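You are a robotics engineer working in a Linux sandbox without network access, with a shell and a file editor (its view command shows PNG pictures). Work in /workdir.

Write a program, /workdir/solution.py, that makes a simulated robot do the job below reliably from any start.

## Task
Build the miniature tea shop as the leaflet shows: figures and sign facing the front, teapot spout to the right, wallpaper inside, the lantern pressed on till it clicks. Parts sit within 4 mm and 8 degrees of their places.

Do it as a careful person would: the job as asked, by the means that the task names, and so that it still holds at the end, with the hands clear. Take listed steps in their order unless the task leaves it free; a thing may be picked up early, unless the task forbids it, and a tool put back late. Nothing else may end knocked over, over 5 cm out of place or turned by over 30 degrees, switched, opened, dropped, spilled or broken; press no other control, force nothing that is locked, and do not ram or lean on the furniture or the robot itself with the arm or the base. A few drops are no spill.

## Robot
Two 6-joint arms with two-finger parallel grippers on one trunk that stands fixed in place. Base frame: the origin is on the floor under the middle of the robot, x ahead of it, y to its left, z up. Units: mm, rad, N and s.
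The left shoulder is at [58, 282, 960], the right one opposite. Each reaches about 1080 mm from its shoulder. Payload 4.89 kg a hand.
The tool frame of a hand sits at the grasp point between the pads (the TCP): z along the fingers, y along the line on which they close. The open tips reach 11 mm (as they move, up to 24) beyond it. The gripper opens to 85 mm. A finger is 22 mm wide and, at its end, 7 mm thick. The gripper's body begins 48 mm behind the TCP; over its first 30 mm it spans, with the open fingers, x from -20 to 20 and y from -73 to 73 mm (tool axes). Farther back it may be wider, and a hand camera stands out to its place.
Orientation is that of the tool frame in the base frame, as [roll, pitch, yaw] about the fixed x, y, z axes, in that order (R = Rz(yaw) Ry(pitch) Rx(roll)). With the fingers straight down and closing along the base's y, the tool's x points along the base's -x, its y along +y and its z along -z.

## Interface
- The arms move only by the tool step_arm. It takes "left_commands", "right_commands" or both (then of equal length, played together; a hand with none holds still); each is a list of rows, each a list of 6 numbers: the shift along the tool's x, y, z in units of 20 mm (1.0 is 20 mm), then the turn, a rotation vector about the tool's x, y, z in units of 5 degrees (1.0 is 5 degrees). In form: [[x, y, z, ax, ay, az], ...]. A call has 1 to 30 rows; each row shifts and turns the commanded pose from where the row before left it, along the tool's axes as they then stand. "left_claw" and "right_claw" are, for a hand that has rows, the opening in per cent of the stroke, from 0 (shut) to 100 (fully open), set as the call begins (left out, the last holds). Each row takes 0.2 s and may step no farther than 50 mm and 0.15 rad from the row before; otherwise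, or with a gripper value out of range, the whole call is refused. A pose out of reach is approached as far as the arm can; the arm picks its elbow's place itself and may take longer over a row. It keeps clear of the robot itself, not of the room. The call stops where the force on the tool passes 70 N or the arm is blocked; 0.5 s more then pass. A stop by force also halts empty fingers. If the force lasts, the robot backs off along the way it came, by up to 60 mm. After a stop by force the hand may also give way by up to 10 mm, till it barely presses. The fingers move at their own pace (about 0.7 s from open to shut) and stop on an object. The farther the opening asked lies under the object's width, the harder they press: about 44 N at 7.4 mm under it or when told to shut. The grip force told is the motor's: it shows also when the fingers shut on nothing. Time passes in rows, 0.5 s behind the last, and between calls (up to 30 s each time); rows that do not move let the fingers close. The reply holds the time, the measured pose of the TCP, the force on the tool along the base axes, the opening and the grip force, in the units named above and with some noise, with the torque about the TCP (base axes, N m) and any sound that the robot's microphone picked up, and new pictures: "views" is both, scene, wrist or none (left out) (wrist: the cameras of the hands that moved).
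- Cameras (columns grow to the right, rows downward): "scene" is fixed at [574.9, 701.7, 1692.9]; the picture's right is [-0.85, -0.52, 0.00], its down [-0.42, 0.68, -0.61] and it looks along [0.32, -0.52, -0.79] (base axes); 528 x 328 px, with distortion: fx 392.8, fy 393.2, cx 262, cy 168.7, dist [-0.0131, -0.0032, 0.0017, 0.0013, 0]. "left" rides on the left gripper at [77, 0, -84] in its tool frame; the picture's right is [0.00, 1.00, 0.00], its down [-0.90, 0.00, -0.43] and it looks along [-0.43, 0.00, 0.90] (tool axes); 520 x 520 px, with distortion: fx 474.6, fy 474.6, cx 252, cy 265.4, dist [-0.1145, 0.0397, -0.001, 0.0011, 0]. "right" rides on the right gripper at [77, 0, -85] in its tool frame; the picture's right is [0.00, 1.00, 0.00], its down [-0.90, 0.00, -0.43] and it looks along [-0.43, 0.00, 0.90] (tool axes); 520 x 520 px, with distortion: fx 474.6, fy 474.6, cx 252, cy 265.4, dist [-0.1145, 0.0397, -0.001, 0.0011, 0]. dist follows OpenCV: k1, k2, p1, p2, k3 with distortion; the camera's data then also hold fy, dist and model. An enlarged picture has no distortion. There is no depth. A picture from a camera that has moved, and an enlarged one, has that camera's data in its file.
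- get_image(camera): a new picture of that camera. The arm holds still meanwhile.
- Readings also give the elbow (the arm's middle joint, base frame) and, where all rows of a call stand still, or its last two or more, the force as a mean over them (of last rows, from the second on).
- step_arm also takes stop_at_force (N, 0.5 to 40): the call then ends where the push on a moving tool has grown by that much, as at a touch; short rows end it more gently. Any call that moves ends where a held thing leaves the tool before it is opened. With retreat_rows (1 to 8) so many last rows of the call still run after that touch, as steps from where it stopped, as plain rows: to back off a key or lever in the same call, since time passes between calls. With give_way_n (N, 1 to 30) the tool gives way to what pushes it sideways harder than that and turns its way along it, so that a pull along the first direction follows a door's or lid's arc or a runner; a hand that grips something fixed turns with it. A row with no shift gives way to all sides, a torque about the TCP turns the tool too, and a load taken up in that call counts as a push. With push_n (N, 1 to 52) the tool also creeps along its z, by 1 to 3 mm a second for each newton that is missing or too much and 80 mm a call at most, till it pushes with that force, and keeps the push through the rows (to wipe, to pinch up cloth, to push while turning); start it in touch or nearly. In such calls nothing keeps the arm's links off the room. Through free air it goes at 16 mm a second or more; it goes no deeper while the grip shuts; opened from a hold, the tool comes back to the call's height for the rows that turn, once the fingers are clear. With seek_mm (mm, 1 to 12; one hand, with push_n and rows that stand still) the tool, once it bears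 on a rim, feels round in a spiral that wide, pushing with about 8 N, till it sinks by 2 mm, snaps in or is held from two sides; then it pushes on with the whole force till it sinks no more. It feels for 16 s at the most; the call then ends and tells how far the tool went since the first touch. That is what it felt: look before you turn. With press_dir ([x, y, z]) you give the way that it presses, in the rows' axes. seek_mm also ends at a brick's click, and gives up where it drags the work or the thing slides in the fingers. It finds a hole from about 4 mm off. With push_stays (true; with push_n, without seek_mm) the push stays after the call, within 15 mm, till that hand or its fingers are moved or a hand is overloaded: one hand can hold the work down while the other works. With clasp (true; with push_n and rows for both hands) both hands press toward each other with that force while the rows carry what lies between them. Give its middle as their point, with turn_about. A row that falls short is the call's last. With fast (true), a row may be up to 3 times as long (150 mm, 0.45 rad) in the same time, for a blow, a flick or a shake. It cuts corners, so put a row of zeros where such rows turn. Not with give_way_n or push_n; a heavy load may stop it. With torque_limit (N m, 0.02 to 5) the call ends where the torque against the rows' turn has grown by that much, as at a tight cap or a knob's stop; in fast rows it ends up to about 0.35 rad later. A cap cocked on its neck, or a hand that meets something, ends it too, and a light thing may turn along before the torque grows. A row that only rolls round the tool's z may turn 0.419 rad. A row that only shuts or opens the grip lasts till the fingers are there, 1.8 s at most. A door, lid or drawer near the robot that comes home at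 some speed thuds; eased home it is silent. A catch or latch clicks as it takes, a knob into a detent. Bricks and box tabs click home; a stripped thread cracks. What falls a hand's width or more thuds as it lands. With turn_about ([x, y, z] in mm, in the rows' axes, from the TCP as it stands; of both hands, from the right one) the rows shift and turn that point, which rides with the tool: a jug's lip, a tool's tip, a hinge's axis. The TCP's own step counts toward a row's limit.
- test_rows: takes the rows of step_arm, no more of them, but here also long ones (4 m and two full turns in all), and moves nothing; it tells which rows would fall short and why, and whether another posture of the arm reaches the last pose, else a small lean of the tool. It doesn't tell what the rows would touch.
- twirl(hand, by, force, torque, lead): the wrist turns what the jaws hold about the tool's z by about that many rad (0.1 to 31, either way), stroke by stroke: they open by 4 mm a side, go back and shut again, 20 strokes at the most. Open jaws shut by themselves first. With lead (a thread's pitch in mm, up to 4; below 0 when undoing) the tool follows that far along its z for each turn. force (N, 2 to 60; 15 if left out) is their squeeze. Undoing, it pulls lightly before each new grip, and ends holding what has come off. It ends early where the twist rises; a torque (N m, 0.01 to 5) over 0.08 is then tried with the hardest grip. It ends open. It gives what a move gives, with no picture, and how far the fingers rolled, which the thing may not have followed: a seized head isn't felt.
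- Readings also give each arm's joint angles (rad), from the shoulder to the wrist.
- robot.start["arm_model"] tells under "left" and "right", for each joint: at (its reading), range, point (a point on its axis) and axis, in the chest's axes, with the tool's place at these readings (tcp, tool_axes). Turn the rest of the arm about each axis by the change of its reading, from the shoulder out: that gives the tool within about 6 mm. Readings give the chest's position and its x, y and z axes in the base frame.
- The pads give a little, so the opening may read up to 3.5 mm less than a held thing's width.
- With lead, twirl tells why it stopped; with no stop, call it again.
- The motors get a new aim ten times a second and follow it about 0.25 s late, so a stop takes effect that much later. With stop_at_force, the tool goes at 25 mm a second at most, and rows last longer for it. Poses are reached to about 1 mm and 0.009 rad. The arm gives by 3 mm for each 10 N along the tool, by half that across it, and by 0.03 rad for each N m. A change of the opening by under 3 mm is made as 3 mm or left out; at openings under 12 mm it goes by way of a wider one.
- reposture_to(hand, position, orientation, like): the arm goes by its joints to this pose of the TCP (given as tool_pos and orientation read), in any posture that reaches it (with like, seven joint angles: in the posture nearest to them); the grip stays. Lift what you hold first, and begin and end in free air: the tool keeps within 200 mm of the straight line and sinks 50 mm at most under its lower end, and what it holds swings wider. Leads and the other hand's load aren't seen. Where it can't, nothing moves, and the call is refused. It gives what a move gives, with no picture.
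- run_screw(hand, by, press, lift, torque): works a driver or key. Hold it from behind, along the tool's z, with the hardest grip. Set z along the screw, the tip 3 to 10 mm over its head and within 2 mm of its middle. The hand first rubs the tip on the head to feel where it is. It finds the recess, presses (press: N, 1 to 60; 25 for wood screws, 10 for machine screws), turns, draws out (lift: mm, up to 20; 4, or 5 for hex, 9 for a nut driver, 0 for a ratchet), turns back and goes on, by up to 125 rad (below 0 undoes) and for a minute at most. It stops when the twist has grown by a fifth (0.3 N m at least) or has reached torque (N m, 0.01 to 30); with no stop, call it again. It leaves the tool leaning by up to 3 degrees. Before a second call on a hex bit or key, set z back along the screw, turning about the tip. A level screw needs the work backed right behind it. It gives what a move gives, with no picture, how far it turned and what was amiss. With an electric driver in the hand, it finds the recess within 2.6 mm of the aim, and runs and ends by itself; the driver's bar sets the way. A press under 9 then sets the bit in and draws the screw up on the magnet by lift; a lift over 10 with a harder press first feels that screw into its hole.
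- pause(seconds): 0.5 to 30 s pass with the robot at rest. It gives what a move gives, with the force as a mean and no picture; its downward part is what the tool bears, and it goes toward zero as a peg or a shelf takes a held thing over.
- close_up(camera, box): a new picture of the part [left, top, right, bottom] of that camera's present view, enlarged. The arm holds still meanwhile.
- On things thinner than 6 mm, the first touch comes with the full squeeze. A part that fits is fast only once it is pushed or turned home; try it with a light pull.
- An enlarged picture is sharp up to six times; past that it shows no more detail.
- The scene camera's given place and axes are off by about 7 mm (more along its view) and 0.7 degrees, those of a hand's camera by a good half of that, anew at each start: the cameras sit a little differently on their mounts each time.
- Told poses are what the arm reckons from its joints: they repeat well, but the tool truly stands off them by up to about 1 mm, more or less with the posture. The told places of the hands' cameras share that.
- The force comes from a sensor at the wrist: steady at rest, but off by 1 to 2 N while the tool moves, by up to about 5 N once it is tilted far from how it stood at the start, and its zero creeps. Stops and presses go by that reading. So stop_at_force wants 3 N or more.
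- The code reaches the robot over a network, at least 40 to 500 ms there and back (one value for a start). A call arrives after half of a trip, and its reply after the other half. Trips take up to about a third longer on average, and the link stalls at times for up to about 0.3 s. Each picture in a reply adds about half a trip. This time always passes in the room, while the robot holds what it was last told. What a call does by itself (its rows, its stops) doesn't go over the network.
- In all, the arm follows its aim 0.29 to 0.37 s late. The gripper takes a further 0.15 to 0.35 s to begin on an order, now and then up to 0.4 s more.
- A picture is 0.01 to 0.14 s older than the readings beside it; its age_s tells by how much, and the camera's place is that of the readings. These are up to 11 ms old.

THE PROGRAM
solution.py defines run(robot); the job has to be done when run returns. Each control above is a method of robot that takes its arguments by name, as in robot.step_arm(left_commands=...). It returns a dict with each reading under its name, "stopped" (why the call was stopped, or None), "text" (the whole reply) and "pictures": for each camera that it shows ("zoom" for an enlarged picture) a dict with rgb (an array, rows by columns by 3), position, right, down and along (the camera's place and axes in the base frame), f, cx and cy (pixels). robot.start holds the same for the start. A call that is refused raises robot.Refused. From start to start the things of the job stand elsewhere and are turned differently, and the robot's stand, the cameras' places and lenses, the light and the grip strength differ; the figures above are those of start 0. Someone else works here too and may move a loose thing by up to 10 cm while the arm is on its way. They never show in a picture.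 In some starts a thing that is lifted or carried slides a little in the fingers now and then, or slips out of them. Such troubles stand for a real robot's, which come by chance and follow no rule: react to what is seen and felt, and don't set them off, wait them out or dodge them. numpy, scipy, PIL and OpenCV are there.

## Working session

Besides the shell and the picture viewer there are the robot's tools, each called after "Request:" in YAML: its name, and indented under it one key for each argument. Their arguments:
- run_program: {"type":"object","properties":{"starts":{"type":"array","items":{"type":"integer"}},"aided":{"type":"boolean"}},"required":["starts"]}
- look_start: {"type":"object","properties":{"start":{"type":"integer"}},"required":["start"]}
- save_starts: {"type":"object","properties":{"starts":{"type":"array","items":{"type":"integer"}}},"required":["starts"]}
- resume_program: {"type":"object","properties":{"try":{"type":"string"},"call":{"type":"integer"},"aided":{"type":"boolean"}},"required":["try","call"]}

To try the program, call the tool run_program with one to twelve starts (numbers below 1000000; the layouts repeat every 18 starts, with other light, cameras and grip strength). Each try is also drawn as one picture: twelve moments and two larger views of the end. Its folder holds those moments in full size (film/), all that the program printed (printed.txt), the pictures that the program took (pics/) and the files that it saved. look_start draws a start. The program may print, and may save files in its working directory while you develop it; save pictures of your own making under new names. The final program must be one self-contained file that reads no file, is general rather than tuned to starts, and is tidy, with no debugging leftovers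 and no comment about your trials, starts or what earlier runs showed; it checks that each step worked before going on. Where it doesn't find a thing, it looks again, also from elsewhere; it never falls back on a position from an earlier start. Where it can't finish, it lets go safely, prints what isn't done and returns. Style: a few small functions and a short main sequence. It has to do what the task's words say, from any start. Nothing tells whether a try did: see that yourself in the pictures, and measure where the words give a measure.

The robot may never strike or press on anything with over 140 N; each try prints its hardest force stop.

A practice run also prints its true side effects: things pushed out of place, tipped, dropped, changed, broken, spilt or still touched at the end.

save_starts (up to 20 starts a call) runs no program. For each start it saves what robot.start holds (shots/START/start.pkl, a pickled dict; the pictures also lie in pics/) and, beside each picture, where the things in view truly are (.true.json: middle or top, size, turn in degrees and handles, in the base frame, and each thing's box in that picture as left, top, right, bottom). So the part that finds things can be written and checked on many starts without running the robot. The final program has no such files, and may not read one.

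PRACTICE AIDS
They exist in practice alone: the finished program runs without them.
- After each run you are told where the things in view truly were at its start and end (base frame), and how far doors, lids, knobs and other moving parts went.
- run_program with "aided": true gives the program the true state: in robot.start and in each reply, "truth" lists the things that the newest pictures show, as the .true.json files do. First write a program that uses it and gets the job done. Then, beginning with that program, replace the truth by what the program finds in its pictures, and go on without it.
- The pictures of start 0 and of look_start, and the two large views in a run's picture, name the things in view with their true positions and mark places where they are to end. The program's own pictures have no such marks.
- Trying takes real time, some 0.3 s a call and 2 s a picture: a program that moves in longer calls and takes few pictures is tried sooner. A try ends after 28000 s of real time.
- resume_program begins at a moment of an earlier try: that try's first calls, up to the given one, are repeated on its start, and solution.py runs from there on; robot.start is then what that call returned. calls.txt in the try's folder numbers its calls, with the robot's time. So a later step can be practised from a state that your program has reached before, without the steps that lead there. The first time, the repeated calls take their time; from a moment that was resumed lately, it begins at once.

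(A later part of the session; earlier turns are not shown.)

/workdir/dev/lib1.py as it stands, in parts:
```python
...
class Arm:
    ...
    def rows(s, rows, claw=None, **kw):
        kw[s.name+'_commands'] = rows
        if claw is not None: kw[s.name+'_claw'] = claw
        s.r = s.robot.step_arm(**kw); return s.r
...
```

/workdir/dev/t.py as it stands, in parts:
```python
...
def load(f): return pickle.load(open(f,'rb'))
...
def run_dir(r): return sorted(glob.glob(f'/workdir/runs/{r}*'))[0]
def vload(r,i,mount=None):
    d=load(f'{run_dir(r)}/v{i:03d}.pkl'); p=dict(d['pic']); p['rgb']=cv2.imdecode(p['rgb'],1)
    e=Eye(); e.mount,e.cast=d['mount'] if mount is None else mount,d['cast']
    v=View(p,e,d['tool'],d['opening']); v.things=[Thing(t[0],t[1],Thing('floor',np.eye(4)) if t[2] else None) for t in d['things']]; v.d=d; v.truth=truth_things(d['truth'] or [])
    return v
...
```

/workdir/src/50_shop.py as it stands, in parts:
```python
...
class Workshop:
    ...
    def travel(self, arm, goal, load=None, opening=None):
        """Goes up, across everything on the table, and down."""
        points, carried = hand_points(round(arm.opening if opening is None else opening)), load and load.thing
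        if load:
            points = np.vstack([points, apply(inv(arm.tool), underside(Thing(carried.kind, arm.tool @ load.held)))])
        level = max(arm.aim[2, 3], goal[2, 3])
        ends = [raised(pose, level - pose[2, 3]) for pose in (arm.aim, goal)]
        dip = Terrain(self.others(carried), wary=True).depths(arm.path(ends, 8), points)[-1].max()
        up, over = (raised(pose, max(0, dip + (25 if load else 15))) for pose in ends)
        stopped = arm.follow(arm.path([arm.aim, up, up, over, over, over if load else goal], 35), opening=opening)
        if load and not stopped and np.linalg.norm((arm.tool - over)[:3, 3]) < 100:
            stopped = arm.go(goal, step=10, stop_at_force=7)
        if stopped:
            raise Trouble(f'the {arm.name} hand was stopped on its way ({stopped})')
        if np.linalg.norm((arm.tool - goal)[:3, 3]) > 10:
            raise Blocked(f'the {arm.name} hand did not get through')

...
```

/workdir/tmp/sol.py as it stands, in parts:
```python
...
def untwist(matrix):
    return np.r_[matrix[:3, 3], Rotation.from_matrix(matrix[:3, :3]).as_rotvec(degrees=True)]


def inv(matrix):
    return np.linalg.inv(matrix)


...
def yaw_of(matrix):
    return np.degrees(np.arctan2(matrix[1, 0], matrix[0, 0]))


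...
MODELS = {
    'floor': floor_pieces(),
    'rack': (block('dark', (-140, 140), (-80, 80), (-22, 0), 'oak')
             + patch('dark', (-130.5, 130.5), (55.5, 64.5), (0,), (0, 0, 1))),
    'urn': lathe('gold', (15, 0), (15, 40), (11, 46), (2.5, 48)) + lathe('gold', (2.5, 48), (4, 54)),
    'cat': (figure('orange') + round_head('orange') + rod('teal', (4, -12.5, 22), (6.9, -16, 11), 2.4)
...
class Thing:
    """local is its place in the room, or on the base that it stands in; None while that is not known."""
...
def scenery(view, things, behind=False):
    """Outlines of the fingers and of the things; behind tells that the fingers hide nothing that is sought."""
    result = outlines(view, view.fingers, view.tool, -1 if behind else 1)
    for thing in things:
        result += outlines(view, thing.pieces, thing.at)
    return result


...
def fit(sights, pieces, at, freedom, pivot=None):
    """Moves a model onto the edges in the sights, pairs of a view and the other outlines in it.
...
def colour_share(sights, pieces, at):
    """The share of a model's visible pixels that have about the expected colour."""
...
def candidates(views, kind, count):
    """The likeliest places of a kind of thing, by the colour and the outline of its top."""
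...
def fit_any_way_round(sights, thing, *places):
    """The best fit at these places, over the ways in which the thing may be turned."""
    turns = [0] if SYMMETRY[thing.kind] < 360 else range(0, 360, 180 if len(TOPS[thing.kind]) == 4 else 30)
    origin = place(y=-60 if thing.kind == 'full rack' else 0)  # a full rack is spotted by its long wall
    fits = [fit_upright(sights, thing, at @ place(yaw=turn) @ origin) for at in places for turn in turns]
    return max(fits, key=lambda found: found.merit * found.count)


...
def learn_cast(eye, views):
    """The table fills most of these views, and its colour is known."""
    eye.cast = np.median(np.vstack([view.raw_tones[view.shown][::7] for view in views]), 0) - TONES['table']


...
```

Request:
run_program:
  starts: [72,74,75,78,81,82]
  aided: true

```text
start 72: the program ran to its end; ended at 1249 s after 427 calls; force stops 0; side effects: none; picture: runs/020_start72/film.png
truly, at the start (base frame, mm): miniature shop floor middle [908.0, 104.0, 755.0], turned -88.0 degrees; miniature dresser middle [1075.0, -378.0, 776.0], turned -174.0 degrees; miniature counter middle [1048.0, -241.0, 760.0], turned 111.0 degrees; miniature tea urn middle [807.0, -168.0, 767.0], turned 126.0 degrees; miniature teapot middle [817.0, -86.0, 753.0], turned -88.0 degrees; miniature cake middle [880.0, -304.0, 749.0], turned 0.0 degrees; miniature table middle [961.0, -322.0, 758.0], turned 159.0 degrees; miniature stool middle [697.0, 80.0, 753.0], turned 8.0 degrees; miniature stool middle [749.0, -43.0, 753.0], turned 151.0 degrees; miniature plant pot middle [760.0, -108.0, 760.0], turned -93.0 degrees; miniature bush middle [970.0, -137.0, 762.0], turned -139.0 degrees; miniature lamp post middle [780.0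, -332.0, 777.0], turned -126.0 degrees; small cat figure middle [692.0, -22.0, 769.0], turned -93.0 degrees; small frog figure middle [722.0, -167.0, 768.0], turned 19.0 degrees; small rabbit figure middle [676.0, -278.0, 775.0], turned -70.0 degrees; long miniature wall middle [1005.0, 434.0, 813.0], turned -103.0 degrees
truly, at the end (base frame, mm): miniature shop floor middle [757.0, 148.0, 755.0], turned -102.0 degrees; miniature dresser middle [1069.0, -365.0, 776.0], turned -173.0 degrees; miniature counter middle [1048.0, -241.0, 760.0], turned 111.0 degrees; miniature tea urn middle [794.0, 58.0, 789.0], turned 24.0 degrees; miniature teapot middle [817.0, -86.0, 753.0], turned -88.0 degrees; miniature cake middle [880.0, -304.0, 749.0], turned 0.0 degrees; miniature table middle [961.0, -322.0, 758.0], turned 159.0 degrees; miniature stool middle [660.0, -78.0, 753.0], turned 18.0 degrees; miniature stool middle [749.0, -43.0, 753.0], turned 151.0 degrees; miniature plant pot middle [760.0, -108.0, 760.0], turned -93.0 degrees; miniature bush middle [970.0, -137.0, 762.0], turned -139.0 degrees; miniature lamp post middle [780.0, -332.0, 777.0], turned -126.0 degrees; small cat figure middle [808.0, 137.0, 791.0], turned -102.0 degrees; small frog figure middle [722.0, -167.0, 768.0], turned 19.0 degrees; small rabbit figure middle [676.0, -278.0, 775.0], turned -70.0 degrees; long miniature wall middle [1005.0, 434.0, 813.0], turned -103.0 degrees
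Mishap: the floor is not where it was.
Mishap: the floor is not where it was.
Mishap: the floor is not where it was.
Mishap: the floor is not where it was.
Mishap: the floor is not where it was.
Mishap: the floor is not where it was.
Stopped: the floor is not where it was. Not fitted: dresser, counter, cake, teapot, stool, table, stool, frog, rabbit, plant pot, lamp post, bush, lantern, awning, long wall, short wall, short wall, sign.

start 74: the program ran to its end; ended at 1664 s after 712 calls; force stops 0; side effects: none; picture: runs/020_start74/film.png
truly, at the start (base frame, mm): miniature shop floor middle [820.0, 47.0, 755.0], turned -30.0 degrees; miniature dresser middle [664.0, -407.0, 776.0], turned 6.0 degrees; miniature counter middle [995.0, -298.0, 760.0], turned 78.0 degrees; miniature tea urn middle [903.0, -366.0, 767.0], turned 113.0 degrees; miniature teapot middle [926.0, -166.0, 753.0], turned -65.0 degrees; miniature cake middle [827.0, -453.0, 749.0], turned -62.0 degrees; miniature table middle [857.0, -157.0, 758.0], turned -60.0 degrees; miniature stool middle [818.0, -312.0, 753.0], turned -89.0 degrees; miniature stool middle [836.0, -239.0, 753.0], turned -71.0 degrees; miniature plant pot middle [756.0, -203.0, 760.0], turned -114.0 degrees; miniature bush middle [919.0, -296.0, 762.0], turned 67.0 degrees; miniature lamp post middle [758.0, -421.0, 777.0], turned 115.0 degrees; small cat figure middle [658.0, -149.0, 769.0], turned 58.0 degrees; small frog figure middle [674.0, -264.0, 768.0], turned -92.0 degrees; small rabbit figure middle [676.0, -345.0, 775.0], turned -133.0 degrees; long miniature wall middle [984.0, 417.0, 813.0], turned -80.0 degrees
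truly, at the end (base frame, mm): miniature shop floor middle [792.0, 107.0, 755.0], turned -3.0 degrees; miniature dresser middle [717.0, 165.0, 798.0], turned -3.0 degrees; miniature counter middle [792.0, 112.0, 782.0], turned -3.0 degrees; miniature tea urn middle [874.0, 157.0, 789.0], turned -98.0 degrees; miniature teapot middle [754.0, 114.0, 806.0], turned -3.0 degrees; miniature cake middle [830.0, 111.0, 802.0], turned 165.0 degrees; miniature table middle [727.0, 50.0, 780.0], turned -62.0 degrees; miniature stool middle [681.0, 52.0, 775.0], turned -92.0 degrees; miniature stool middle [773.0, 47.0, 775.0], turned -74.0 degrees; miniature bush middle [841.0, 41.0, 815.0], turned 143.0 degrees; miniature lamp post middle [901.0, 37.0, 799.0], turned -59.0 degrees; small cat figure middle [794.0, 158.0, 791.0], turned 0.0 degrees; small frog figure middle [681.0, 52.0, 808.0], turned -5.0 degrees; small rabbit figure middle [773.0, 47.0, 815.0], turned -3.0 degrees; long miniature wall middle [796.0, 189.0, 811.0], turned -3.0 degrees; short miniature wall middle [668.0, 155.0, 816.0], turned 87.0 degrees

start 75: the program ran to its end; ended at 2029 s after 751 calls; force stops 0; side effects: none; picture: runs/020_start75/film.png
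truly, at the start (base frame, mm): miniature shop floor middle [897.0, 149.0, 755.0], turned -91.0 degrees; miniature dresser middle [1085.0, -312.0, 776.0], turned -65.0 degrees; miniature counter middle [808.0, -151.0, 760.0], turned -119.0 degrees; miniature tea urn middle [700.0, 90.0, 767.0], turned -45.0 degrees; miniature teapot middle [875.0, -49.0, 753.0], turned -79.0 degrees; miniature cake middle [968.0, -187.0, 749.0], turned 153.0 degrees; miniature table middle [965.0, -77.0, 758.0], turned 126.0 degrees; miniature stool middle [671.0, 155.0, 753.0], turned 160.0 degrees; miniature stool middle [760.0, 114.0, 753.0], turned -140.0 degrees; miniature plant pot middle [821.0, -37.0, 760.0], turned -5.0 degrees; miniature bush middle [678.0, 29.0, 762.0], turned -93.0 degrees; miniature lamp post middle [936.0, -327.0, 777.0], turned -9.0 degrees; small cat figure middle [671.0, -47.0, 769.0], turned -55.0 degrees; small frog figure middle [674.0, -148.0, 768.0], turned -88.0 degrees; small rabbit figure middle [759.0, -309.0, 775.0], turned -119.0 degrees; long miniature wall middle [986.0, 473.0, 813.0], turned -92.0 degrees
truly, at the end (base frame, mm): miniature shop floor middle [827.0, 107.0, 755.0], turned -91.0 degrees; miniature counter middle [833.0, 107.0, 782.0], turned 90.0 degrees; miniature tea urn middle [880.0, 26.0, 789.0], turned 174.0 degrees; miniature teapot middle [833.0, 145.0, 806.0], turned -91.0 degrees; miniature cake middle [832.0, 68.0, 802.0], turned 123.0 degrees; miniature table middle [768.0, 170.0, 780.0], turned -175.0 degrees; miniature stool middle [769.0, 215.0, 775.0], turned 69.0 degrees; miniature stool middle [767.0, 124.0, 775.0], turned 129.0 degrees; miniature plant pot middle [762.0, 55.0, 782.0], turned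 -96.0 degrees; miniature bush middle [762.0, 56.0, 815.0], turned 176.0 degrees; miniature lamp post middle [762.0, -5.0, 799.0], turned -100.0 degrees; small cat figure middle [879.0, 106.0, 791.0], turned -91.0 degrees; small frog figure middle [769.0, 215.0, 808.0], turned -92.0 degrees; small rabbit figure middle [767.0, 125.0, 815.0], turned -92.0 degrees; long miniature wall middle [909.0, 105.0, 811.0], turned -91.0 degrees; short miniature wall middle [872.0, 232.0, 816.0], turned -1.0 degrees

start 78: the program ran to its end; ended at 2141 s after 832 calls; force stops 0; side effects: none; picture: runs/020_start78/film.png
truly, at the start (base frame, mm): miniature shop floor middle [856.0, 49.0, 755.0], turned -156.0 degrees; miniature dresser middle [802.0, -354.0, 776.0], turned -93.0 degrees; miniature counter middle [1017.0, -221.0, 760.0], turned 109.0 degrees; miniature tea urn middle [846.0, -133.0, 767.0], turned -97.0 degrees; miniature teapot middle [932.0, -228.0, 753.0], turned -74.0 degrees; miniature cake middle [720.0, -439.0, 749.0], turned -146.0 degrees; miniature table middle [936.0, -319.0, 758.0], turned -78.0 degrees; miniature stool middle [835.0, -212.0, 753.0], turned 156.0 degrees; miniature stool middle [881.0, -350.0, 753.0], turned 174.0 degrees; miniature plant pot middle [655.0, -49.0, 760.0], turned -94.0 degrees; miniature bush middle [663.0, -363.0, 762.0], turned -85.0 degrees; miniature lamp post middle [1025.0, -319.0, 777.0], turned -37.0 degrees; small cat figure middle [661.0, -139.0, 769.0], turned -89.0 degrees; small frog figure middle [678.0, -258.0, 768.0], turned -75.0 degrees; small rabbit figure middle [776.0, -228.0, 775.0], turned -72.0 degrees; long miniature wall middle [1048.0, 400.0, 813.0], turned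 -70.0 degrees
truly, at the end (base frame, mm): miniature shop floor middle [797.0, 63.0, 755.0], turned -169.0 degrees; miniature dresser middle [884.0, 24.0, 798.0], turned -168.0 degrees; miniature counter middle [798.0, 57.0, 782.0], turned -169.0 degrees; miniature tea urn middle [729.0, -6.0, 789.0], turned 123.0 degrees; miniature table middle [847.0, 133.0, 780.0], turned 43.0 degrees; miniature stool middle [802.0, 125.0, 775.0], turned -13.0 degrees; miniature stool middle [892.0, 142.0, 775.0], turned -35.0 degrees; miniature plant pot middle [734.0, 116.0, 782.0], turned 97.0 degrees; miniature bush middle [734.0, 115.0, 815.0], turned 106.0 degrees; miniature lamp post middle [676.0, 104.0, 799.0], turned -46.0 degrees; small cat figure middle [808.0, 12.0, 791.0], turned -168.0 degrees; small frog figure middle [892.0, 142.0, 808.0], turned -171.0 degrees; small rabbit figure middle [802.0, 125.0, 815.0], turned -169.0 degrees; long miniature wall middle [813.0, -17.0, 811.0], turned -169.0 degrees; short miniature wall middle [929.0, 46.0, 816.0], turned -79.0 degrees; short miniature wall middle [682.0, -3.0, 816.0], turned 101.0 degrees
Mishap: the left hand did not get through.

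start 81: the program ran to its end; ended at 2176 s after 895 calls; force stops 0; side effects: none; picture: runs/020_start81/film.png
truly, at the start (base frame, mm): miniature shop floor middle [889.0, -6.0, 755.0], turned -91.0 degrees; miniature dresser middle [830.0, -489.0, 776.0], turned 76.0 degrees; miniature counter middle [739.0, -524.0, 760.0], turned -79.0 degrees; miniature tea urn middle [674.0, -129.0, 767.0], turned 170.0 degrees; miniature teapot middle [877.0, -269.0, 753.0], turned -81.0 degrees; miniature cake middle [980.0, -302.0, 749.0], turned -17.0 degrees; miniature table middle [733.0, 26.0, 758.0], turned 125.0 degrees; miniature stool middle [904.0, -213.0, 753.0], turned 67.0 degrees; miniature stool middle [743.0, -411.0, 753.0], turned -160.0 degrees; miniature plant pot middle [755.0, -209.0, 760.0], turned -87.0 degrees; miniature bush middle [666.0, -38.0, 762.0], turned -20.0 degrees; miniature lamp post middle [892.0, -344.0, 777.0], turned -158.0 degrees; small cat figure middle [801.0, -305.0, 769.0], turned -79.0 degrees; small frog figure middle [680.0, -306.0, 768.0], turned -79.0 degrees; small rabbit figure middle [665.0, -374.0, 775.0], turned -80.0 degrees; long miniature wall middle [1003.0, 312.0, 813.0], turned -91.0 degrees
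truly, at the end (base frame, mm): miniature shop floor middle [752.0, 8.0, 755.0], turned -91.0 degrees; miniature counter middle [758.0, 7.0, 782.0], turned 90.0 degrees; miniature teapot middle [758.0, 46.0, 806.0], turned -91.0 degrees; miniature cake middle [757.0, -31.0, 802.0], turned 103.0 degrees; miniature table middle [692.0, 71.0, 780.0], turned 38.0 degrees; miniature stool middle [692.0, 24.0, 775.0], turned -20.0 degrees; miniature stool middle [693.0, 116.0, 775.0], turned 113.0 degrees; miniature plant pot middle [687.0, -44.0, 782.0], turned -165.0 degrees; miniature bush middle [687.0, -44.0, 815.0], turned -108.0 degrees; miniature lamp post middle [687.0, -104.0, 799.0], turned 111.0 degrees; small cat figure middle [804.0, 7.0, 791.0], turned -90.0 degrees; small frog figure middle [694.0, 116.0, 808.0], turned -92.0 degrees; small rabbit figure middle [692.0, 24.0, 815.0], turned -91.0 degrees; long miniature wall middle [834.0, 7.0, 811.0], turned -91.0 degrees; short miniature wall middle [795.0, 133.0, 816.0], turned -1.0 degrees; short miniature wall middle [792.0, -119.0, 816.0], turned 179.0 degrees
Mishap: not found: counter.

start 82: the program ran to its end; ended at 674 s after 208 calls; force stops 0; side effects: none; picture: runs/020_start82/film.png
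truly, at the start (base frame, mm): miniature shop floor middle [794.0, 64.0, 755.0], turned -177.0 degrees; miniature dresser middle [761.0, -87.0, 776.0], turned 177.0 degrees; miniature counter middle [895.0, -119.0, 760.0], turned -179.0 degrees; miniature tea urn middle [805.0, -194.0, 767.0], turned 122.0 degrees; miniature teapot middle [875.0, -261.0, 753.0], turned -85.0 degrees; miniature cake middle [805.0, -432.0, 749.0], turned -82.0 degrees; miniature table middle [989.0, -278.0, 758.0], turned 21.0 degrees; miniature stool middle [983.0, -358.0, 753.0], turned 173.0 degrees; miniature stool middle [673.0, -395.0, 753.0], turned 132.0 degrees; miniature plant pot middle [689.0, -95.0, 760.0], turned -121.0 degrees; miniature bush middle [952.0, -195.0, 762.0], turned -113.0 degrees; miniature lamp post middle [819.0, -313.0, 777.0], turned 89.0 degrees; small cat figure middle [682.0, -157.0, 769.0], turned -91.0 degrees; small frog figure middle [708.0, -222.0, 768.0], turned -70.0 degrees; small rabbit figure middle [663.0, -339.0, 775.0], turned -102.0 degrees; long miniature wall middle [1024.0, 376.0, 813.0], turned -86.0 degrees
truly, at the end (base frame, mm): miniature shop floor middle [794.0, 64.0, 755.0], turned -177.0 degrees; miniature dresser middle [761.0, -87.0, 776.0], turned 177.0 degrees; miniature counter middle [895.0, -119.0, 760.0], turned -179.0 degrees; miniature tea urn middle [805.0, -194.0, 767.0], turned 122.0 degrees; miniature teapot middle [875.0, -261.0, 753.0], turned -85.0 degrees; miniature cake middle [805.0, -432.0, 749.0], turned -82.0 degrees; miniature table middle [989.0, -278.0, 758.0], turned 21.0 degrees; miniature stool middle [983.0, -358.0, 753.0], turned 173.0 degrees; miniature stool middle [673.0, -395.0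, 753.0], turned 132.0 degrees; miniature plant pot middle [689.0, -95.0, 760.0], turned -121.0 degrees; miniature bush middle [952.0, -195.0, 762.0], turned -113.0 degrees; miniature lamp post middle [819.0, -313.0, 777.0], turned 89.0 degrees; small cat figure middle [682.0, -157.0, 769.0], turned -91.0 degrees; small frog figure middle [708.0, -222.0, 768.0], turned -70.0 degrees; small rabbit figure middle [663.0, -339.0, 775.0], turned -102.0 degrees; long miniature wall middle [1024.0, 376.0, 813.0], turned -86.0 degrees
Mishap: not found: floor.
Mishap: not found: floor.
Mishap: the floor does not show well enough to check the camera.
Mishap: the floor does not show well enough to check the camera.
Mishap: the floor does not show well enough to check the camera.
Mishap: the floor does not show well enough to check the camera.
Stopped: the floor does not show well enough to check the camera. Not fitted: urn, cat, dresser, counter, cake, teapot, stool, table, stool, frog, rabbit, plant pot, lamp post, bush, lantern, awning, long wall, short wall, short wall, sign.
```

```bash
cd /workdir; python dev/sum.py 020_start72 020_start82 | cut -c1-190 | head -70
```

```text
== 020_start72
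dresser: [196|539] !! TROUBLE the floor is not where it was
dresser: [198|548] take_stock
dresser: [242|681] !! TROUBLE the floor is not where it was
dresser: [244|689] take_stock
dresser: [284|815] lowered dresser True [ 0.3 0.2 3.2 -0.2 0 -0.4]
dresser: [287|820] !! TROUBLE the floor is not where it was
dresser: [289|828] take_stock
dresser: [330|956] lowered dresser True [-0.3 0.5 2.8 0 0.2 -0.5]
dresser: [333|961] !! TROUBLE the floor is not where it was
dresser: [335|969] take_stock
dresser: [380|1101] !! TROUBLE the floor is not where it was
dresser: [382|1110] take_stock
dresser: [422|1234] lowered dresser True [-1.4 -0.1 5 -0.2 0.5 0.1]
dresser: [425|1240] !! TROUBLE the floor is not where it was
dresser: [427|1248] end; real 913
== 020_start82
: [141|472] !! TROUBLE the floor does not show well enough to check the camera
: [163|537] !! TROUBLE the floor does not show well enough to check the camera
: [185|602] !! TROUBLE the floor does not show well enough to check the camera
: [207|667] !! TROUBLE the floor does not show well enough to check the camera
: [208|674] end; real 445
```

```bash
cd /workdir; python dev/sum.py 020_start74 020_start75 020_start78 020_start81 | cut -c1-190
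```

```text
== 020_start74
urn: [82|247] inspect floor [ 0.8 0.3 0.3 -0 0 0.2] 0.98 SLID [ 0.5 -0.5 -5.2 -2.5 0.5 0 ] [0.65] true [-0.3 -0 5.6 0 1 ]
urn: [85|253] lowered urn True [ 0.2 -1.2 -2.4 -0.1 -0.2 -0.1]
press_lantern: [487|1111] {'push_n': 25} heard: snap
press_lantern: [488|1113] take_stock
long wall: [541|1259] seek [3.9, -0.6, -8.4] it sank and bears again, or
long wall: [541|1259] lowered long wall False [-0.8 -1.8 6 -0.7 2.3 -0.1]
long wall: [554|1290] seek [-2.3, -1.6, -15.5] it sank and bears again, or
short wall: [623|1463] seek [-0.7, -2.7, -0.4]~ left {'push_n': 10, 'seek_
sign: [712|1664] end; real 1426
== 020_start75
press_lantern: [538|1439] {'push_n': 25} heard: snap
press_lantern: [539|1442] take_stock
long wall: [596|1604] seek [1.7, 0.5, -9.7] it sank and bears again, or
short wall: [629|1700] seek [1.1, -0.8, -11.4] it sank and bears again, or
sign: [719|1945] refit sign(863,474,750,-93.7) m0.20 d[ 0.2 -0.6 -0.9]
sign: [751|2028] end; real 1601
== 020_start78
press_lantern: [529|1319] {'push_n': 25} heard: snap
press_lantern: [530|1321] take_stock
short wall: [651|1658] seek [2.1, 3.8, -2.2]~ left {'push_n': 10, 'seek_
short wall: [651|1658] lowered short wall False [-4.6 1.5 10.2 -0.7 0.5 -1.5]
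short wall: [658|1675] inspect floor [-0.1 -0 0.2 0 0 -0 ] 0.65 aside [-2.2 -1 1.6 -0.2 1.4 0.2] [0.89, 0.53] [0.63] true None
short wall: [664|1699] seek [3.1, -3.5, -13.9] it sank and bears again, or
short wall: [700|1806] seek [-0.8, -0.6, -0.4]~ left {'push_n': 10, 'seek_
short wall: [704|1817] !! TROUBLE the left hand did not get through
short wall: [704|1817] take_stock
slide rack: [772|2000] way rack m0.79 [-3.9 -0.8 0.4] 3
slide rack: [772|2000] refit sign(931.1,358.9,750,-69.7) m0.36 d[3.7 0.9 0 ]
sign: [832|2141] end; real 1818
== 020_start81
counter: [338|911] inspect floor [-0.3 -1 -0.5 0.1 -0 0.4] 0.96 SLID [ 1.3 0.1 -1.9 0.1 -2.7 0.1] [0.67] true [ 0.1 -0.8 0.9 -0.3 3 ]
table: [449|1162] inspect floor [ 0.2 0.6 1.2 0.1 -0.2 -0.3] 0.97 SLID [ 0.2 0 -6.3 0 -1.3 0 ] [0.19] true [-0.9 -0.4 6.8 0 0 ]
table: [453|1169] lowered table True [-0.1 0.4 -2.7 -0.1 -0.3 -0.2]
table: [457|1173] refit table(692.9,72.8,762,-90.8) m0.29 d[-2.5 -0.3 -0 ]
press_lantern: [632|1545] {'push_n': 35} heard: snap
press_lantern: [633|1547] take_stock
long wall: [710|1738] inspect floor [-0.5 0.7 0.8 0 -0 -0.1] 0.90 aside [ -0.8 -1.3 -15.2 -0.3 0.3 -0.1] [0.87, 0.77] [0.76] true [-0.1 0.2 -0.7 -0.1 0 ]
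long wall: [716|1751] seek [-2.6, -1.3, -5.3] it sank and bears again, or
long wall: [716|1751] lowered long wall False [-0.1 -1.6 9.3 0.3 0.7 0 ]
long wall: [729|1781] seek [-1.7, -5.8, -8.1] it sank and bears again, or
long wall: [729|1781] lowered long wall False [ 1.3 -2.2 6.7 -0.3 1.8 -0.1]
long wall: [736|1798] inspect floor [ 0.2 0.2 1 0 0 -0 ] 0.90 aside [-2.3 0.4 -0.3 0 1.2 -0 ] [0.87, 0.81] [0.69] true [ 0.7 1.2 -1.7 -0 3 ]
long wall: [742|1813] seek [-3.1, -0.4, -14.5] it sank and bears again, or
sign: [895|2176] end; real 1743
```

```bash
cd /workdir; head -60 runs/020_start82/log.txt | cut -c1-150 | grep -v "pic v" ; cat dev/show.py; cd dev; python show.py 020_start82 3 0.6 0 1 2 3 4 5
```

```text
from t import *
# show.py run cols scale i j k...  : pictures with the models as believed at the NEXT picture (i+ = next state)
r,cols,s=sys.argv[1],int(sys.argv[2]),float(sys.argv[3]); ims=[]
for a in sys.argv[4:]:
    v=vload(r,int(a.rstrip('+-'))); th=vload(r,int(a[:-1])+1).things if a[-1]=='+' else [] if a[-1]=='-' else v.things
    im=draw(v,th,behind=v.d['opening']<60,s=s)[::-1,::-1]; m=int(25*s)
    ims.append(label(im[m:-m,m:-m],f"{a} {v.d['hand']} {v.d['by'][0]}"))
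mont(ims,cols)
```

View /workdir/tmp/a.png

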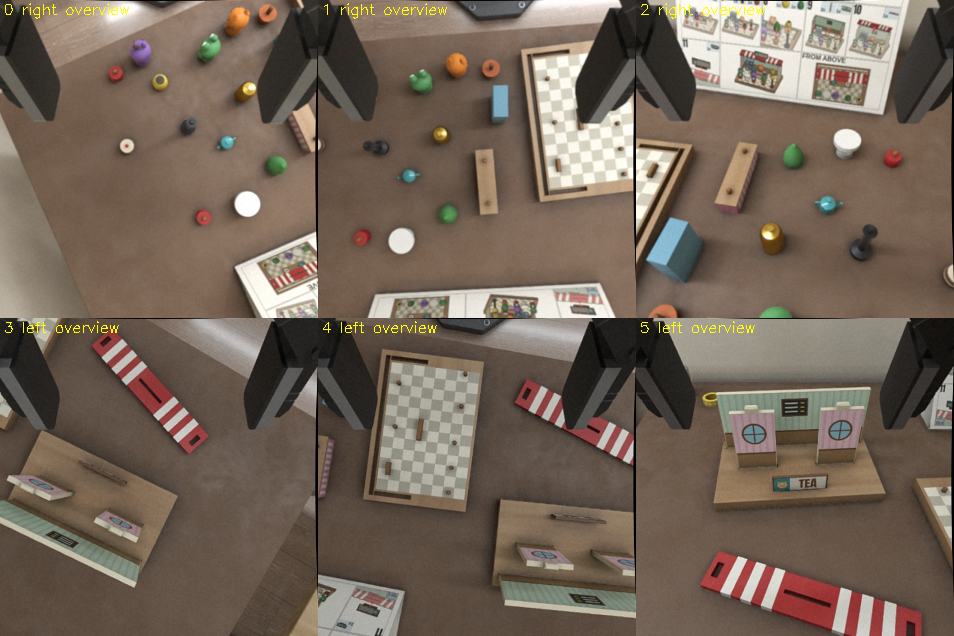

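```bash
cd /workdir/dev; cat > t19.py <<'EOF'
from t import *
r='020_start82'; vs=[vload(r,i) for i in range(6)]
learn_cast(vs[0].eye,vs[:2]); learn_cast(vs[3].eye,vs[3:5])
for v in vs[1:3]: v.eye=vs[0].eye
for v in vs[4:]: v.eye=vs[3].eye
print(vs[0].eye.cast,vs[3].eye.cast)
T=[t for t in vs[1].truth if t.kind=='floor'][0]; print(T.at[:2,3],yaw_of(T.at))
sights=[(v,scenery(v,[])) for v in vs]
for c in candidates(vs,'floor',4)+[T.at]:
    f=fit_any_way_round(sights,Thing('floor'),c); print(c[:2,3],yaw_of(c),'->',f.at[:2,3],yaw_of(f.at),f.merit,f.count,colour_share(sights,MODELS['floor'],f.at))
for s in sights:
    at,sh,n=fit([s],MODELS['floor'],T.at,(8,8,5,1,1,2)); print(untwist(inv(T.at)@at),sh,n,colour_share([s],MODELS['floor'],at))
EOF
python t19.py; grep -c . ../runs/020_start82/log.txt; grep -v "pic v" ../runs/020_start82/log.txt | cut -c1-200 | head -20
```

```text
[-0.    0.01  0.04] [-0.02  0.02 -0.05]
[794.  64.] -177.0
[797.  62.] 3.571428571428572 -> [793.41  62.41] -177.2806770160428 0.23303936869319405 1481 0.7417606914380261
[836.  86.] 1.7857142857142858 -> [831.93  79.71] 2.7639023981167243 0.14003875262354842 1156 0.5916516157555455
[794. 107.] 1.7857142857142858 -> [791.92 102.63] -176.90781193347883 0.08546868916989812 735 0.5189751833540889
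[752.  59.] 3.571428571428572 -> [754.59  60.27] -177.69986151667612 0.16964181682943344 1183 0.6242187900748299
[794.  64.] -177.0 -> [793.21  62.23] -177.4059754023829 0.23186280718721122 1471 0.7419294584841627
[-0.02  3.05 -0.8  -0.04  0.06  0.36] 0.3333333333333333 1 0.79096140405711
[-12.33  -0.12  -0.99  -0.49   0.28  -0.92] 0.8060718711276332 1301 0.8332720997438331
[ 2.46  0.3  -2.71 -0.66 -0.69 -0.71] 0.8270967741935484 641 0.8025585389195197
[-0.45  3.89 -7.3   0.46  0.12  0.08] 0.7373737373737373 146 0.7875781750963387
[ 1.81  3.91 -9.7   0.13 -0.2  -0.1 ] 0.973792394655704 1895 0.8455937254268387
[-6.91 -6.93 -2.53 -0.04 -0.41 -0.43] 0.7396226415094339 196 0.7505690123539775
93
[141|472]  !! TROUBLE the floor does not show well enough to check the camera
[163|537]  !! TROUBLE the floor does not show well enough to check the camera
[185|602]  !! TROUBLE the floor does not show well enough to check the camera
[207|667]  !! TROUBLE the floor does not show well enough to check the camera
[208|674] end; real 445
```

```bash
cd /workdir; grep -n "" runs/020_start72/log.txt | sed -n '/install dresser/,/take_stock/p' | head -42 | cut -c1-210 | sed 's/  */ /g'
```

```text
101:[168|452] install dresser
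102:[168|452] study dresser(1074.4,-378.5,740.0,-174.4)
103:[171|467] pic v045 right views_of
104:[173|473] pic v046 right views_of
105:[175|480] pic v047 right views_of
106:[175|480] way dresser m0.79 [ 0. -1.1 0.4] 3
107:[175|480] seize dresser(1074.2,-377.3,740.0,-174.0) Plan(1.6 right w24 yaw180 tilt35 x1 ->(827.0,212.8,762.0,-101.9))
108:[177|488] pic v048 right seize
109:[177|488] refit dresser(1074.5,-377.1,740.0,-174.1) m0.91 d[-0.2 -0.2 -0.1]
110:[181|495] ~ right {'right_claw': 0.0} pos [1073.3, -376.9, 810.1] F [0.1, -1.3, -1.3] T [0.11, -0.05, 0.09] open 23.6 
111:[182|495] pic v049 right take
112:[187|513] pic v050 right inspect
113:[193|535] lowered dresser True [ 0.1 -0.2 0.3 -0.4 0.1 0.2]
114:[196|539] !! TROUBLE the floor is not where it was
115:[198|548] take_stock
124:[213|592] install dresser
125:[213|592] study dresser(1072.7,-377.0,740.0,-174.1)
126:[216|607] pic v057 right views_of
127:[218|614] pic v058 right views_of
128:[220|620] pic v059 right views_of
129:[220|620] way dresser m0.80 [-0.5 -1.2 0.3] 3
130:[220|620] seize dresser(1073.1,-375.7,740.0,-173.9) Plan(1.6 right w24 yaw180 tilt35 x1 ->(827.0,213.2,762.0,-102.0))
131:[222|628] pic v060 right seize
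132:[222|628] refit dresser(1073.2,-375.4,740.0,-173.8) m0.91 d[-0.1 -0.2 0.1]
133:[226|636] ~ right {'right_claw': 0.0} pos [1072.5, -376.0, 809.8] F [0.3, -1.5, -1.2] T [0.11, -0.05, 0.12] open 23.6 
134:[227|636] pic v061 right take
135:[232|653] pic v062 right inspect
136:[239|676] lowered dresser True [-0.3 0.1 0.1 -0.2 0.1 0.2]
137:[242|681] !! TROUBLE the floor is not where it was
138:[244|689] take_stock
147:[259|733] install dresser
148:[259|733] study dresser(1072.3,-375.9,740.0,-173.5)
149:[262|748] pic v069 right views_of
150:[264|754] pic v070 right views_of
151:[266|761] pic v071 right views_of
152:[266|761] way dresser m0.80 [-0.3 -1.3 0.5] 3
153:[266|761] seize dresser(1072.4,-374.6,740.0,-173.0) Plan(1.6 right w24 yaw180 tilt35 x1 ->(827.1,213.2,762.0,-101.9))
154:[268|769] pic v072 right seize
155:[268|769] refit dresser(1072.4,-374.4,740.0,-173.0) m0.91 d[ 0.1 -0.2 0. ]
156:[272|776] ~ right {'right_claw': 0.0} pos [1071.4, -374.6, 809.8] F [-0.3, -1.4, -0.7] T [0.09, -0.06, 0.08] open 23.6 
157:[273|776] pic v073 right take
158:[278|794] pic v074 right inspect
```

```bash
cd /workdir/dev; python show.py 020_start72 2 0.9 49 50
```

```text
(no output)
```

View /workdir/tmp/a.png

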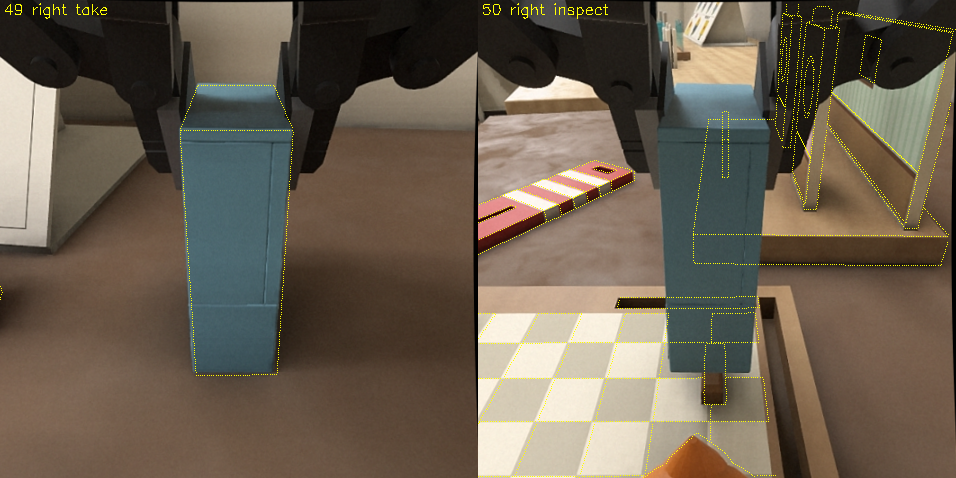

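```bash
cd /workdir; for r in 020_start74 020_start75 020_start81; do echo == $r; sed -n '/install long wall/,/placed long wall/p' runs/$r/log.txt | grep -E "~|inspect|lowered|seize|placed" | grep -v "pic v" | sed -E 's/  +/ /g; s/\{[^}]*seek[^}]*\}/SEEK/; s/\{[^}]*\}//; s/stopped: //; s/felt round.*touch: /from /' | cut -c1-215; done
```

```text
== 020_start74
[520|1204] seize long wall(956.8,406.6,750.0,-79.6) Plan(0.9 left w8 yaw0 tilt12 x0 ->(794.6,187.2,748.0,-2.8))
[526|1220] ~ left  pos [956.9, 406.8, 874.7] F [-1.6, -0.5, 0.8] T [0.1, -0.22, 0.1] open 8.1 
[537|1249] inspect floor [ 0.4 0.2 -0.1 -0. 0.1 -0.1] 0.83 aside [-0.1 -1.6 0.1 -0.2 -0. -0.1] [0.78, 0.83] [0.78] true [0.6 2.4 0.2 0.3 0. ]
[540|1254] ~ left  pos [795.7, 188.7, 886.6] F [-2.7, -1.7, 1.3] T [0.27, -0.41, 0.08] open 8.1 stopped in row 7 (left hand): touch
[541|1259] ~ left SEEK pos [799.7, 188.0, 878.4] F [0.1, -1.2, 2.0] T [0.26, -0.09, 0.16] open 8.1 the left tool went since the first touch: [3.9, -0.6, -8.4] | stopped in row 4 (left hand): it sank and bears again,
[541|1259] lowered long wall False [-0.8 -1.8 6. -0.7 2.3 -0.1]
[548|1276] inspect floor [ 0.1 -0. -0. -0.1 0.1 0. ] 0.89 aside [-0.5 -0.2 0.7 -0. 0.3 0. ] [0.77, 0.82] [0.77] true [ 0.5 1.9 -0.1 0.2 3. ]
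[553|1284] ~ left  pos [796.0, 189.0, 886.6] F [-2.1, -1.3, 0.8] T [0.16, -0.45, 0.04] open 8.1 stopped in row 6 (left hand): touch
[554|1290] ~ left SEEK pos [793.7, 187.3, 870.9] F [-2.8, -2.1, 4.1] T [0.33, -0.05, 0.1] open 8.1 the left tool went since the first touch: [-2.3, -1.6, -15.5] | stopped in row 4 (left hand): it sank and bears agai
[554|1290] lowered long wall True [12.8 -1.2 -0.1 0.1 -6.7 -0.1]
[563|1311] placed long wall true-meant [ 0.8 0.6 0. -0.1 0. ]
== 020_start75
[571|1538] seize long wall(931.8,460.4,750.0,-92.0) Plan(1.3 left w8 yaw180 tilt-20 x0 ->(909.5,104.5,748.0,-91.1))
[579|1555] ~ left  pos [931.2, 459.8, 874.6] F [0.0, 0.5, 0.2] T [-0.15, 0.0, 0.01] open 7.9 
[590|1586] inspect floor [ 0.4 0.2 0.4 -0. 0. 0.1] 0.92 aside [ 0.7 -0.7 0.5 -0.1 0. -0. ] [0.82, 0.78] [0.65] true [ 0.8 1.1 -0.7 0.1 0. ]
[595|1596] ~ left  pos [909.7, 103.2, 882.3] F [-0.3, -0.9, -1.1] T [-0.28, -0.08, 0.0] open 7.9 stopped in row 9 (left hand): touch
[596|1604] ~ left SEEK pos [911.6, 103.1, 872.1] F [-0.3, 0.4, 0.2] T [-0.18, -0.06, -0.01] open 7.9 the left tool went since the first touch: [1.7, 0.5, -9.7] | stopped in row 4 (left hand): it sank and bears again
[596|1604] lowered long wall True [ 1. -1.1 -0.4 -1.2 0.1 0.2]
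[606|1633] placed long wall true-meant [-0.7 0.8 0. 0.1 0. ]
== 020_start81
[692|1697] seize long wall(938.4,324.6,750.0,-91.2) Plan(0.5 left w8 yaw180 tilt-12 x0 ->(833.7,5.8,748.0,-90.8))
[699|1710] ~ left  pos [938.5, 324.6, 874.6] F [1.5, -1.1, 0.5] T [0.19, 0.2, 0.0] open 8.1 
[710|1738] inspect floor [-0.5 0.7 0.8 0. -0. -0.1] 0.90 aside [ -0.8 -1.3 -15.2 -0.3 0.3 -0.1] [0.87, 0.77] [0.76] true [-0.1 0.2 -0.7 -0.1 0. ]
[715|1745] ~ left  pos [835.3, 5.6, 903.0] F [2.4, -1.1, 0.5] T [0.21, 0.32, -0.07] open 8.1 stopped in row 7 (left hand): touch
[716|1751] ~ left SEEK pos [832.8, 4.6, 897.9] F [1.5, -2.2, -0.5] T [0.1, 0.23, -0.02] open 8.1 the left tool went since the first touch: [-2.6, -1.3, -5.3] | stopped in row 4 (left hand): it sank and bears again, 
[716|1751] lowered long wall False [-0.1 -1.6 9.3 0.3 0.7 0. ]
[723|1768] inspect floor [-0.1 0.1 1.1 -0. -0.1 0. ] 0.89 aside [-1.4 -0. 1.1 -0.1 1. -0.1] [0.86, 0.8] [0.71] true [ 1. 0.5 -1. -0.1 2. ]
[728|1776] ~ left  pos [835.4, 7.8, 902.2] F [1.7, -1.4, 0.9] T [0.22, 0.21, -0.09] open 8.1 stopped in row 6 (left hand): touch
[729|1781] ~ left SEEK pos [833.7, 2.0, 894.5] F [1.9, -1.8, 0.4] T [-0.05, 0.16, -0.01] open 8.1 the left tool went since the first touch: [-1.7, -5.8, -8.1] | stopped in row 4 (left hand): it sank and bears again,
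[729|1781] lowered long wall False [ 1.3 -2.2 6.7 -0.3 1.8 -0.1]
[736|1798] inspect floor [ 0.2 0.2 1. 0. 0. -0. ] 0.90 aside [-2.3 0.4 -0.3 0. 1.2 -0. ] [0.87, 0.81] [0.69] true [ 0.7 1.2 -1.7 -0. 3. ]
[741|1805] ~ left  pos [834.6, 8.5, 902.3] F [2.6, -1.5, 0.2] T [0.29, 0.27, -0.08] open 8.1 stopped in row 6 (left hand): touch
[742|1813] ~ left SEEK pos [831.4, 8.0, 887.7] F [2.0, -0.9, 0.8] T [0.19, 0.25, -0.12] open 8.1 the left tool went since the first touch: [-3.1, -0.4, -14.5] | stopped in row 4 (left hand): it sank and bears again,
[742|1813] lowered long wall True [ 2.5 -2. -0.3 0.7 -1.1 -0.1]
[752|1837] placed long wall true-meant [-0.7 0.8 0. -0.2 0. ]
```

```bash
cd /workdir/dev; cat > t20.py <<'EOF'
from t import *
import re
d=load(run_dir('020_start74')+'/v005.pkl')
seen=set()
for f in sorted(glob.glob(run_dir('020_start74')+'/v*.pkl'))[::6]:
    for t in load(f)['truth'] or []:
        if t['name'] not in seen and ('wall' in t['name'] or 'sign' in t['name'] or 'floor' in t['name']): seen.add(t['name']); print({k:v for k,v in t.items() if k!='box'})
EOF
python t20.py; sed -n '/install long wall/,/placed short wall/p' ../runs/020_start74/log.txt | grep -E "pic v|install" | sed 's/  */ /g' | cut -d' ' -f3- | tr '\n' ';'
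```

```text
{'name': 'miniature shop floor', 'centre': [820.0, 47.0, 755.0], 'size': [280.0, 190.0, 31.0], 'yaw': -30.0, 'tilt': 0, 'foot_top_z': [740.0, 771.0]}
{'name': 'long miniature wall', 'centre': [984.0, 417.0, 813.0], 'size': [260.0, 8.0, 126.0], 'yaw': -80.0, 'tilt': 0, 'foot_top_z': [750.0, 876.0]}
long wall;v126 left seize;v127 left take;v128 left inspect;v129 right views_of;v130 right views_of;v131 left inspect;v132 right views_of;v133 right views_of;v134 left views_of;v135 left views_of;v136 left views_of;short wall;v137 left seize;v138 left take;v139 left inspect;v140 right views_of;v141 right views_of;v142 left views_of;v143 left views_of;v144 left views_of;
```

```bash
cd /workdir/dev; python show.py 020_start74 3 0.75 127- 128- 129- 130- 138- 139-
```

```text
(no output)
```

View /workdir/tmp/a.png

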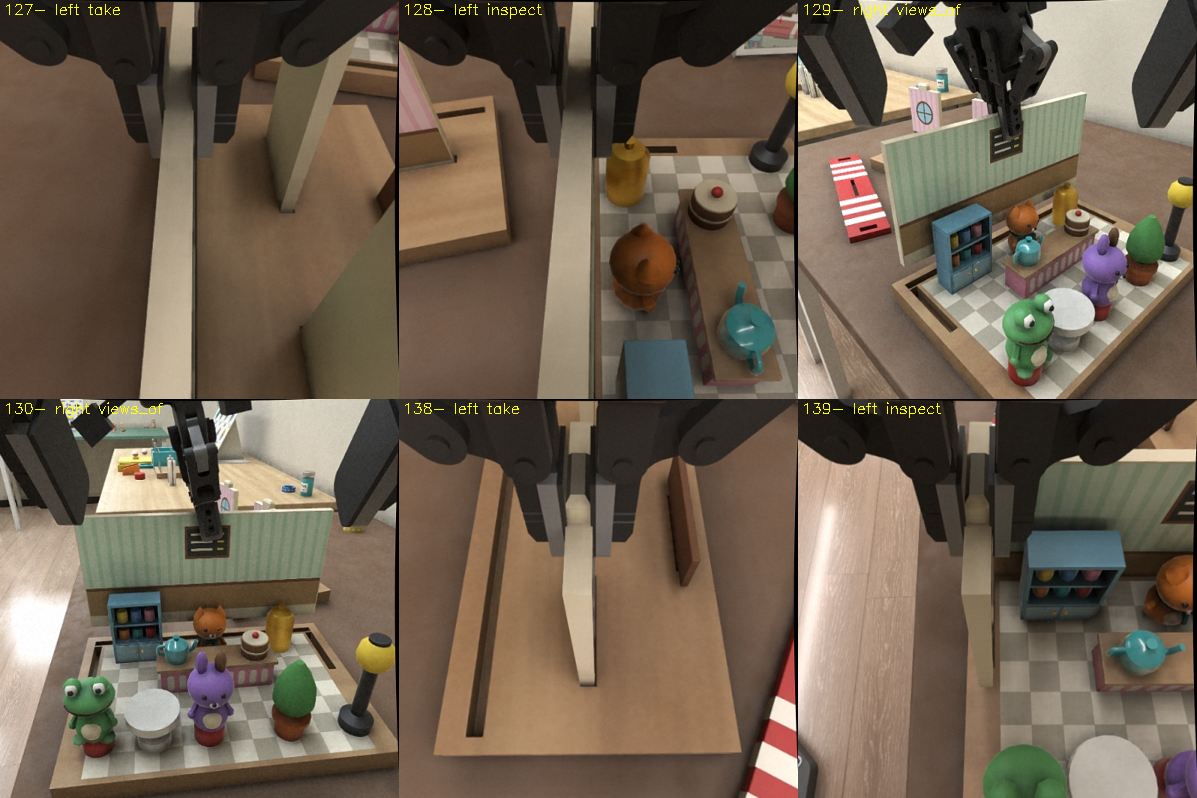

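```bash
cd /workdir/dev; cat > t21.py <<'EOF'
import glob,re,numpy as np
np.set_printoptions(suppress=True,precision=1)
N=lambda s:[float(x) for x in re.findall(r'-?\d+\.?\d*',s)]
for d in sorted(glob.glob('/workdir/runs/0[12]*/log.txt')):
    cur=None; rows=[]
    for l in open(d):
        b=l.split('] ',1)[-1].strip()
        if b.startswith('seize') and 'wall' in b and '->' in b: cur=b.split('(')[0][6:]; yaw=N(b.split('->')[1])[3]; rows=[]
        elif cur and b.startswith('inspect') and 'aside' in b:
            rows.append([N(b.split('aside')[1])[:6],N(b.split('true')[1]) if 'true' in b else [],None])
        elif cur and rows and 'since the first touch' in b: rows[-1][2]=N(b.split('first touch:')[1])[:3]
        elif cur and b.startswith('placed'):
            p=N(b.split('meant')[1]); c,s=np.cos(np.radians(yaw)),np.sin(np.radians(yaw)); R=np.array([[c,s],[-s,c]])
            for a,t,k in rows[:1]:
                e=R@(np.array(t[:2])-p[:2]) if len(t)==5 and len(p)==5 else None
                print(d[14:25],cur[:5],'aside',np.array(a),'err',e,'seek',k and np.r_[R@k[:2],k[2]],len(rows))
            cur=None
EOF
python t21.py
```

```text
019_start54 long  aside [ 0.5 -0.7  0.3 -0.2  0.2  0.2] err [0.1 0. ] seek [ -0.8  -1.2 -10.1] 1
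019_start54 short aside [-1.1 -0.2 -6.2 -0.   0.5  0. ] err None seek None 1
019_start57 long  aside [-0.4 -1.2 -0.1 -0.3 -0.1  0.1] err [-0.5 -0.8] seek None 1
019_start57 short aside [-0.5 -0.2 -3.1 -0.   0.4 -0. ] err None seek None 1
019_start57 short aside [ 0.8 -0.4  0.8 -0.1 -0.  -0. ] err None seek None 1
019_start64 long  aside [-0.4 -0.6  0.2 -0.2  0.2  0.1] err [ 1.  -0.6] seek [-1.7  3.6 -0.8] 1
019_start64 short aside [ 1.  -0.4 -0.9 -0.1 -1.1  0.1] err None seek [  3.8   1.  -13.5] 1
019_start64 short aside [-0.5 -0.5  0.8 -0.1 -0.  -0. ] err None seek None 1
020_start74 long  aside [-0.1 -1.6  0.1 -0.2 -0.  -0.1] err [-0.3  1.8] seek [ 3.9 -0.4 -8.4] 2
020_start74 short aside [-0.4 -0.5 -0.6 -0.1  0.1  0. ] err None seek None 1
020_start74 short aside [-0.1 -0.2 -0.6 -0.  -0.3  0.4] err None seek [ 2.7 -0.6 -0.4] 1
020_start75 long  aside [ 0.7 -0.7  0.5 -0.1  0.  -0. ] err [-0.3  1.5] seek [-0.5  1.7 -9.7] 1
020_start75 short aside [-0.5 -0.2 -0.3 -0.   0.1 -0.1] err None seek [  1.1  -0.8 -11.4] 1
020_start75 short aside [-0.1 -0.3  0.4 -0.1  0.3  0.1] err None seek None 1
020_start78 long  aside [-0.2 -0.2  0.1 -0.2  0.1 -0.2] err [ 0.  -0.3] seek None 1
020_start78 short aside [ 1.6 -0.7 -1.2 -0.  -1.1  0.2] err None seek [-3.4  2.7 -2.2] 2
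020_start78 short aside [-0.1  0.3 -0.4  0.   0.2  0.1] err None seek [-0.4  0.9 -0.4] 1
020_start78 short aside [ 0.3 -0.2 -0.  -0.1  0.3  0.1] err None seek None 1
020_start81 long  aside [ -0.8  -1.3 -15.2  -0.3   0.3  -0.1] err [0.6 0.6] seek [ 1.3 -2.6 -5.3] 3
020_start81 short aside [0.3 0.1 0.6 0.1 0.1 0. ] err None seek None 1
020_start81 short aside [ 0.2 -0.5  0.6 -0.2  0.1  0.1] err None seek None 1
```

```bash
cd /workdir; sed -n '/lowered short wall False/,$p' runs/020_start78/log.txt | sed -n '/TROUBLE/,+0p;/70[0-4]|/p' | cut -c1-200 | sed 's/  */ /g'; grep -B1 "SLID" runs/020_start74/log.txt runs/020_start81/log.txt | grep "pic v"; grep -v "pic v" runs/020_start81/log.txt | head -12 | cut -c1-160;  grep -c "pic v" runs/020_start81/log.txt
```

```text
[700|1806] ~ left {'push_n': 10, 'seek_mm': 4} pos [679.9, -1.1, 878.1] F [1.8, -5.0, 4.2] T [-0.2, -0.23, 0.83] open 8.9 the left tool went since the first touch: [-0.8, -0.6, -0.4]
[700|1806] lowered short wall True [-2.7 -0.2 -0.5 -0.4 1. -2.6]
[703|1811] study short wall(680.2,-0.8,748.0,100.5)
[704|1817] !! TROUBLE the left hand did not get through
[704|1817] !! TROUBLE the left hand did not get through
[704|1817] placed short wall true-meant None
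[704|1817] take_stock
runs/020_start74/log.txt-[82|247]    pic v026 right inspect
runs/020_start81/log.txt-[338|911]    pic v101 right inspect
runs/020_start81/log.txt-[449|1162]    pic v124 left inspect
[38|117] learn_mount E [V,V,V] (886.2,-9.2,762.0,-91.3) [-9,0,9] = (889.9,-6.0,762.0,-91.1)
[47|141] learn_mount E [V,V,V,V,V,V,V] (889.9,-6.0,762.0,-91.1) = (889.6,-5.8,762.0,-91.1)
[55|165] learn_mount E [V,V,V] (889.6,-5.8,762.0,-91.1) [-9,0,9] = (888.7,-5.7,762.0,-91.1)
[64|191] learn_mount E [V,V,V,V,V,V,V] (888.7,-5.7,762.0,-91.1) = (888.7,-5.8,762.0,-91.0)
[121|393] learn_mount E [V,V,V] (888.7,-5.8,762.0,-91.0) [-9,0,9] = (889.8,-6.0,762.0,-91.2)
[130|418] learn_mount E [V,V,V,V,V,V,V] (889.8,-6.0,762.0,-91.2) = (889.6,-5.8,762.0,-91.2)
[138|441] learn_mount E [V,V,V] (889.6,-5.8,762.0,-91.2) [-9,0,9] = (888.8,-5.7,762.0,-90.8)
[147|467] learn_mount E [V,V,V,V,V,V,V] (888.8,-5.7,762.0,-90.8) = (888.7,-5.7,762.0,-90.8)
[152|484] checkpoint s
[152|484] mounts [3.09, 4.82, 9.89, -0.05, 0.11, -0.24] [3.17, -1.53, 1.99, 0.2, 0.0, 0.26]
[152|484] [floor(888.7,-5.7,762.0,-90.8),rack(944.7,312.8,762.0,-91.1),urn(674.1,-128.5,740.0,0.0),cat(800.6,-305.4,740.0,-80.5),dresser(829.8,-488.5,740.0,76.0
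[152|484] floor_goal = (748.7,9.3,762.0,-90.8)
227
```

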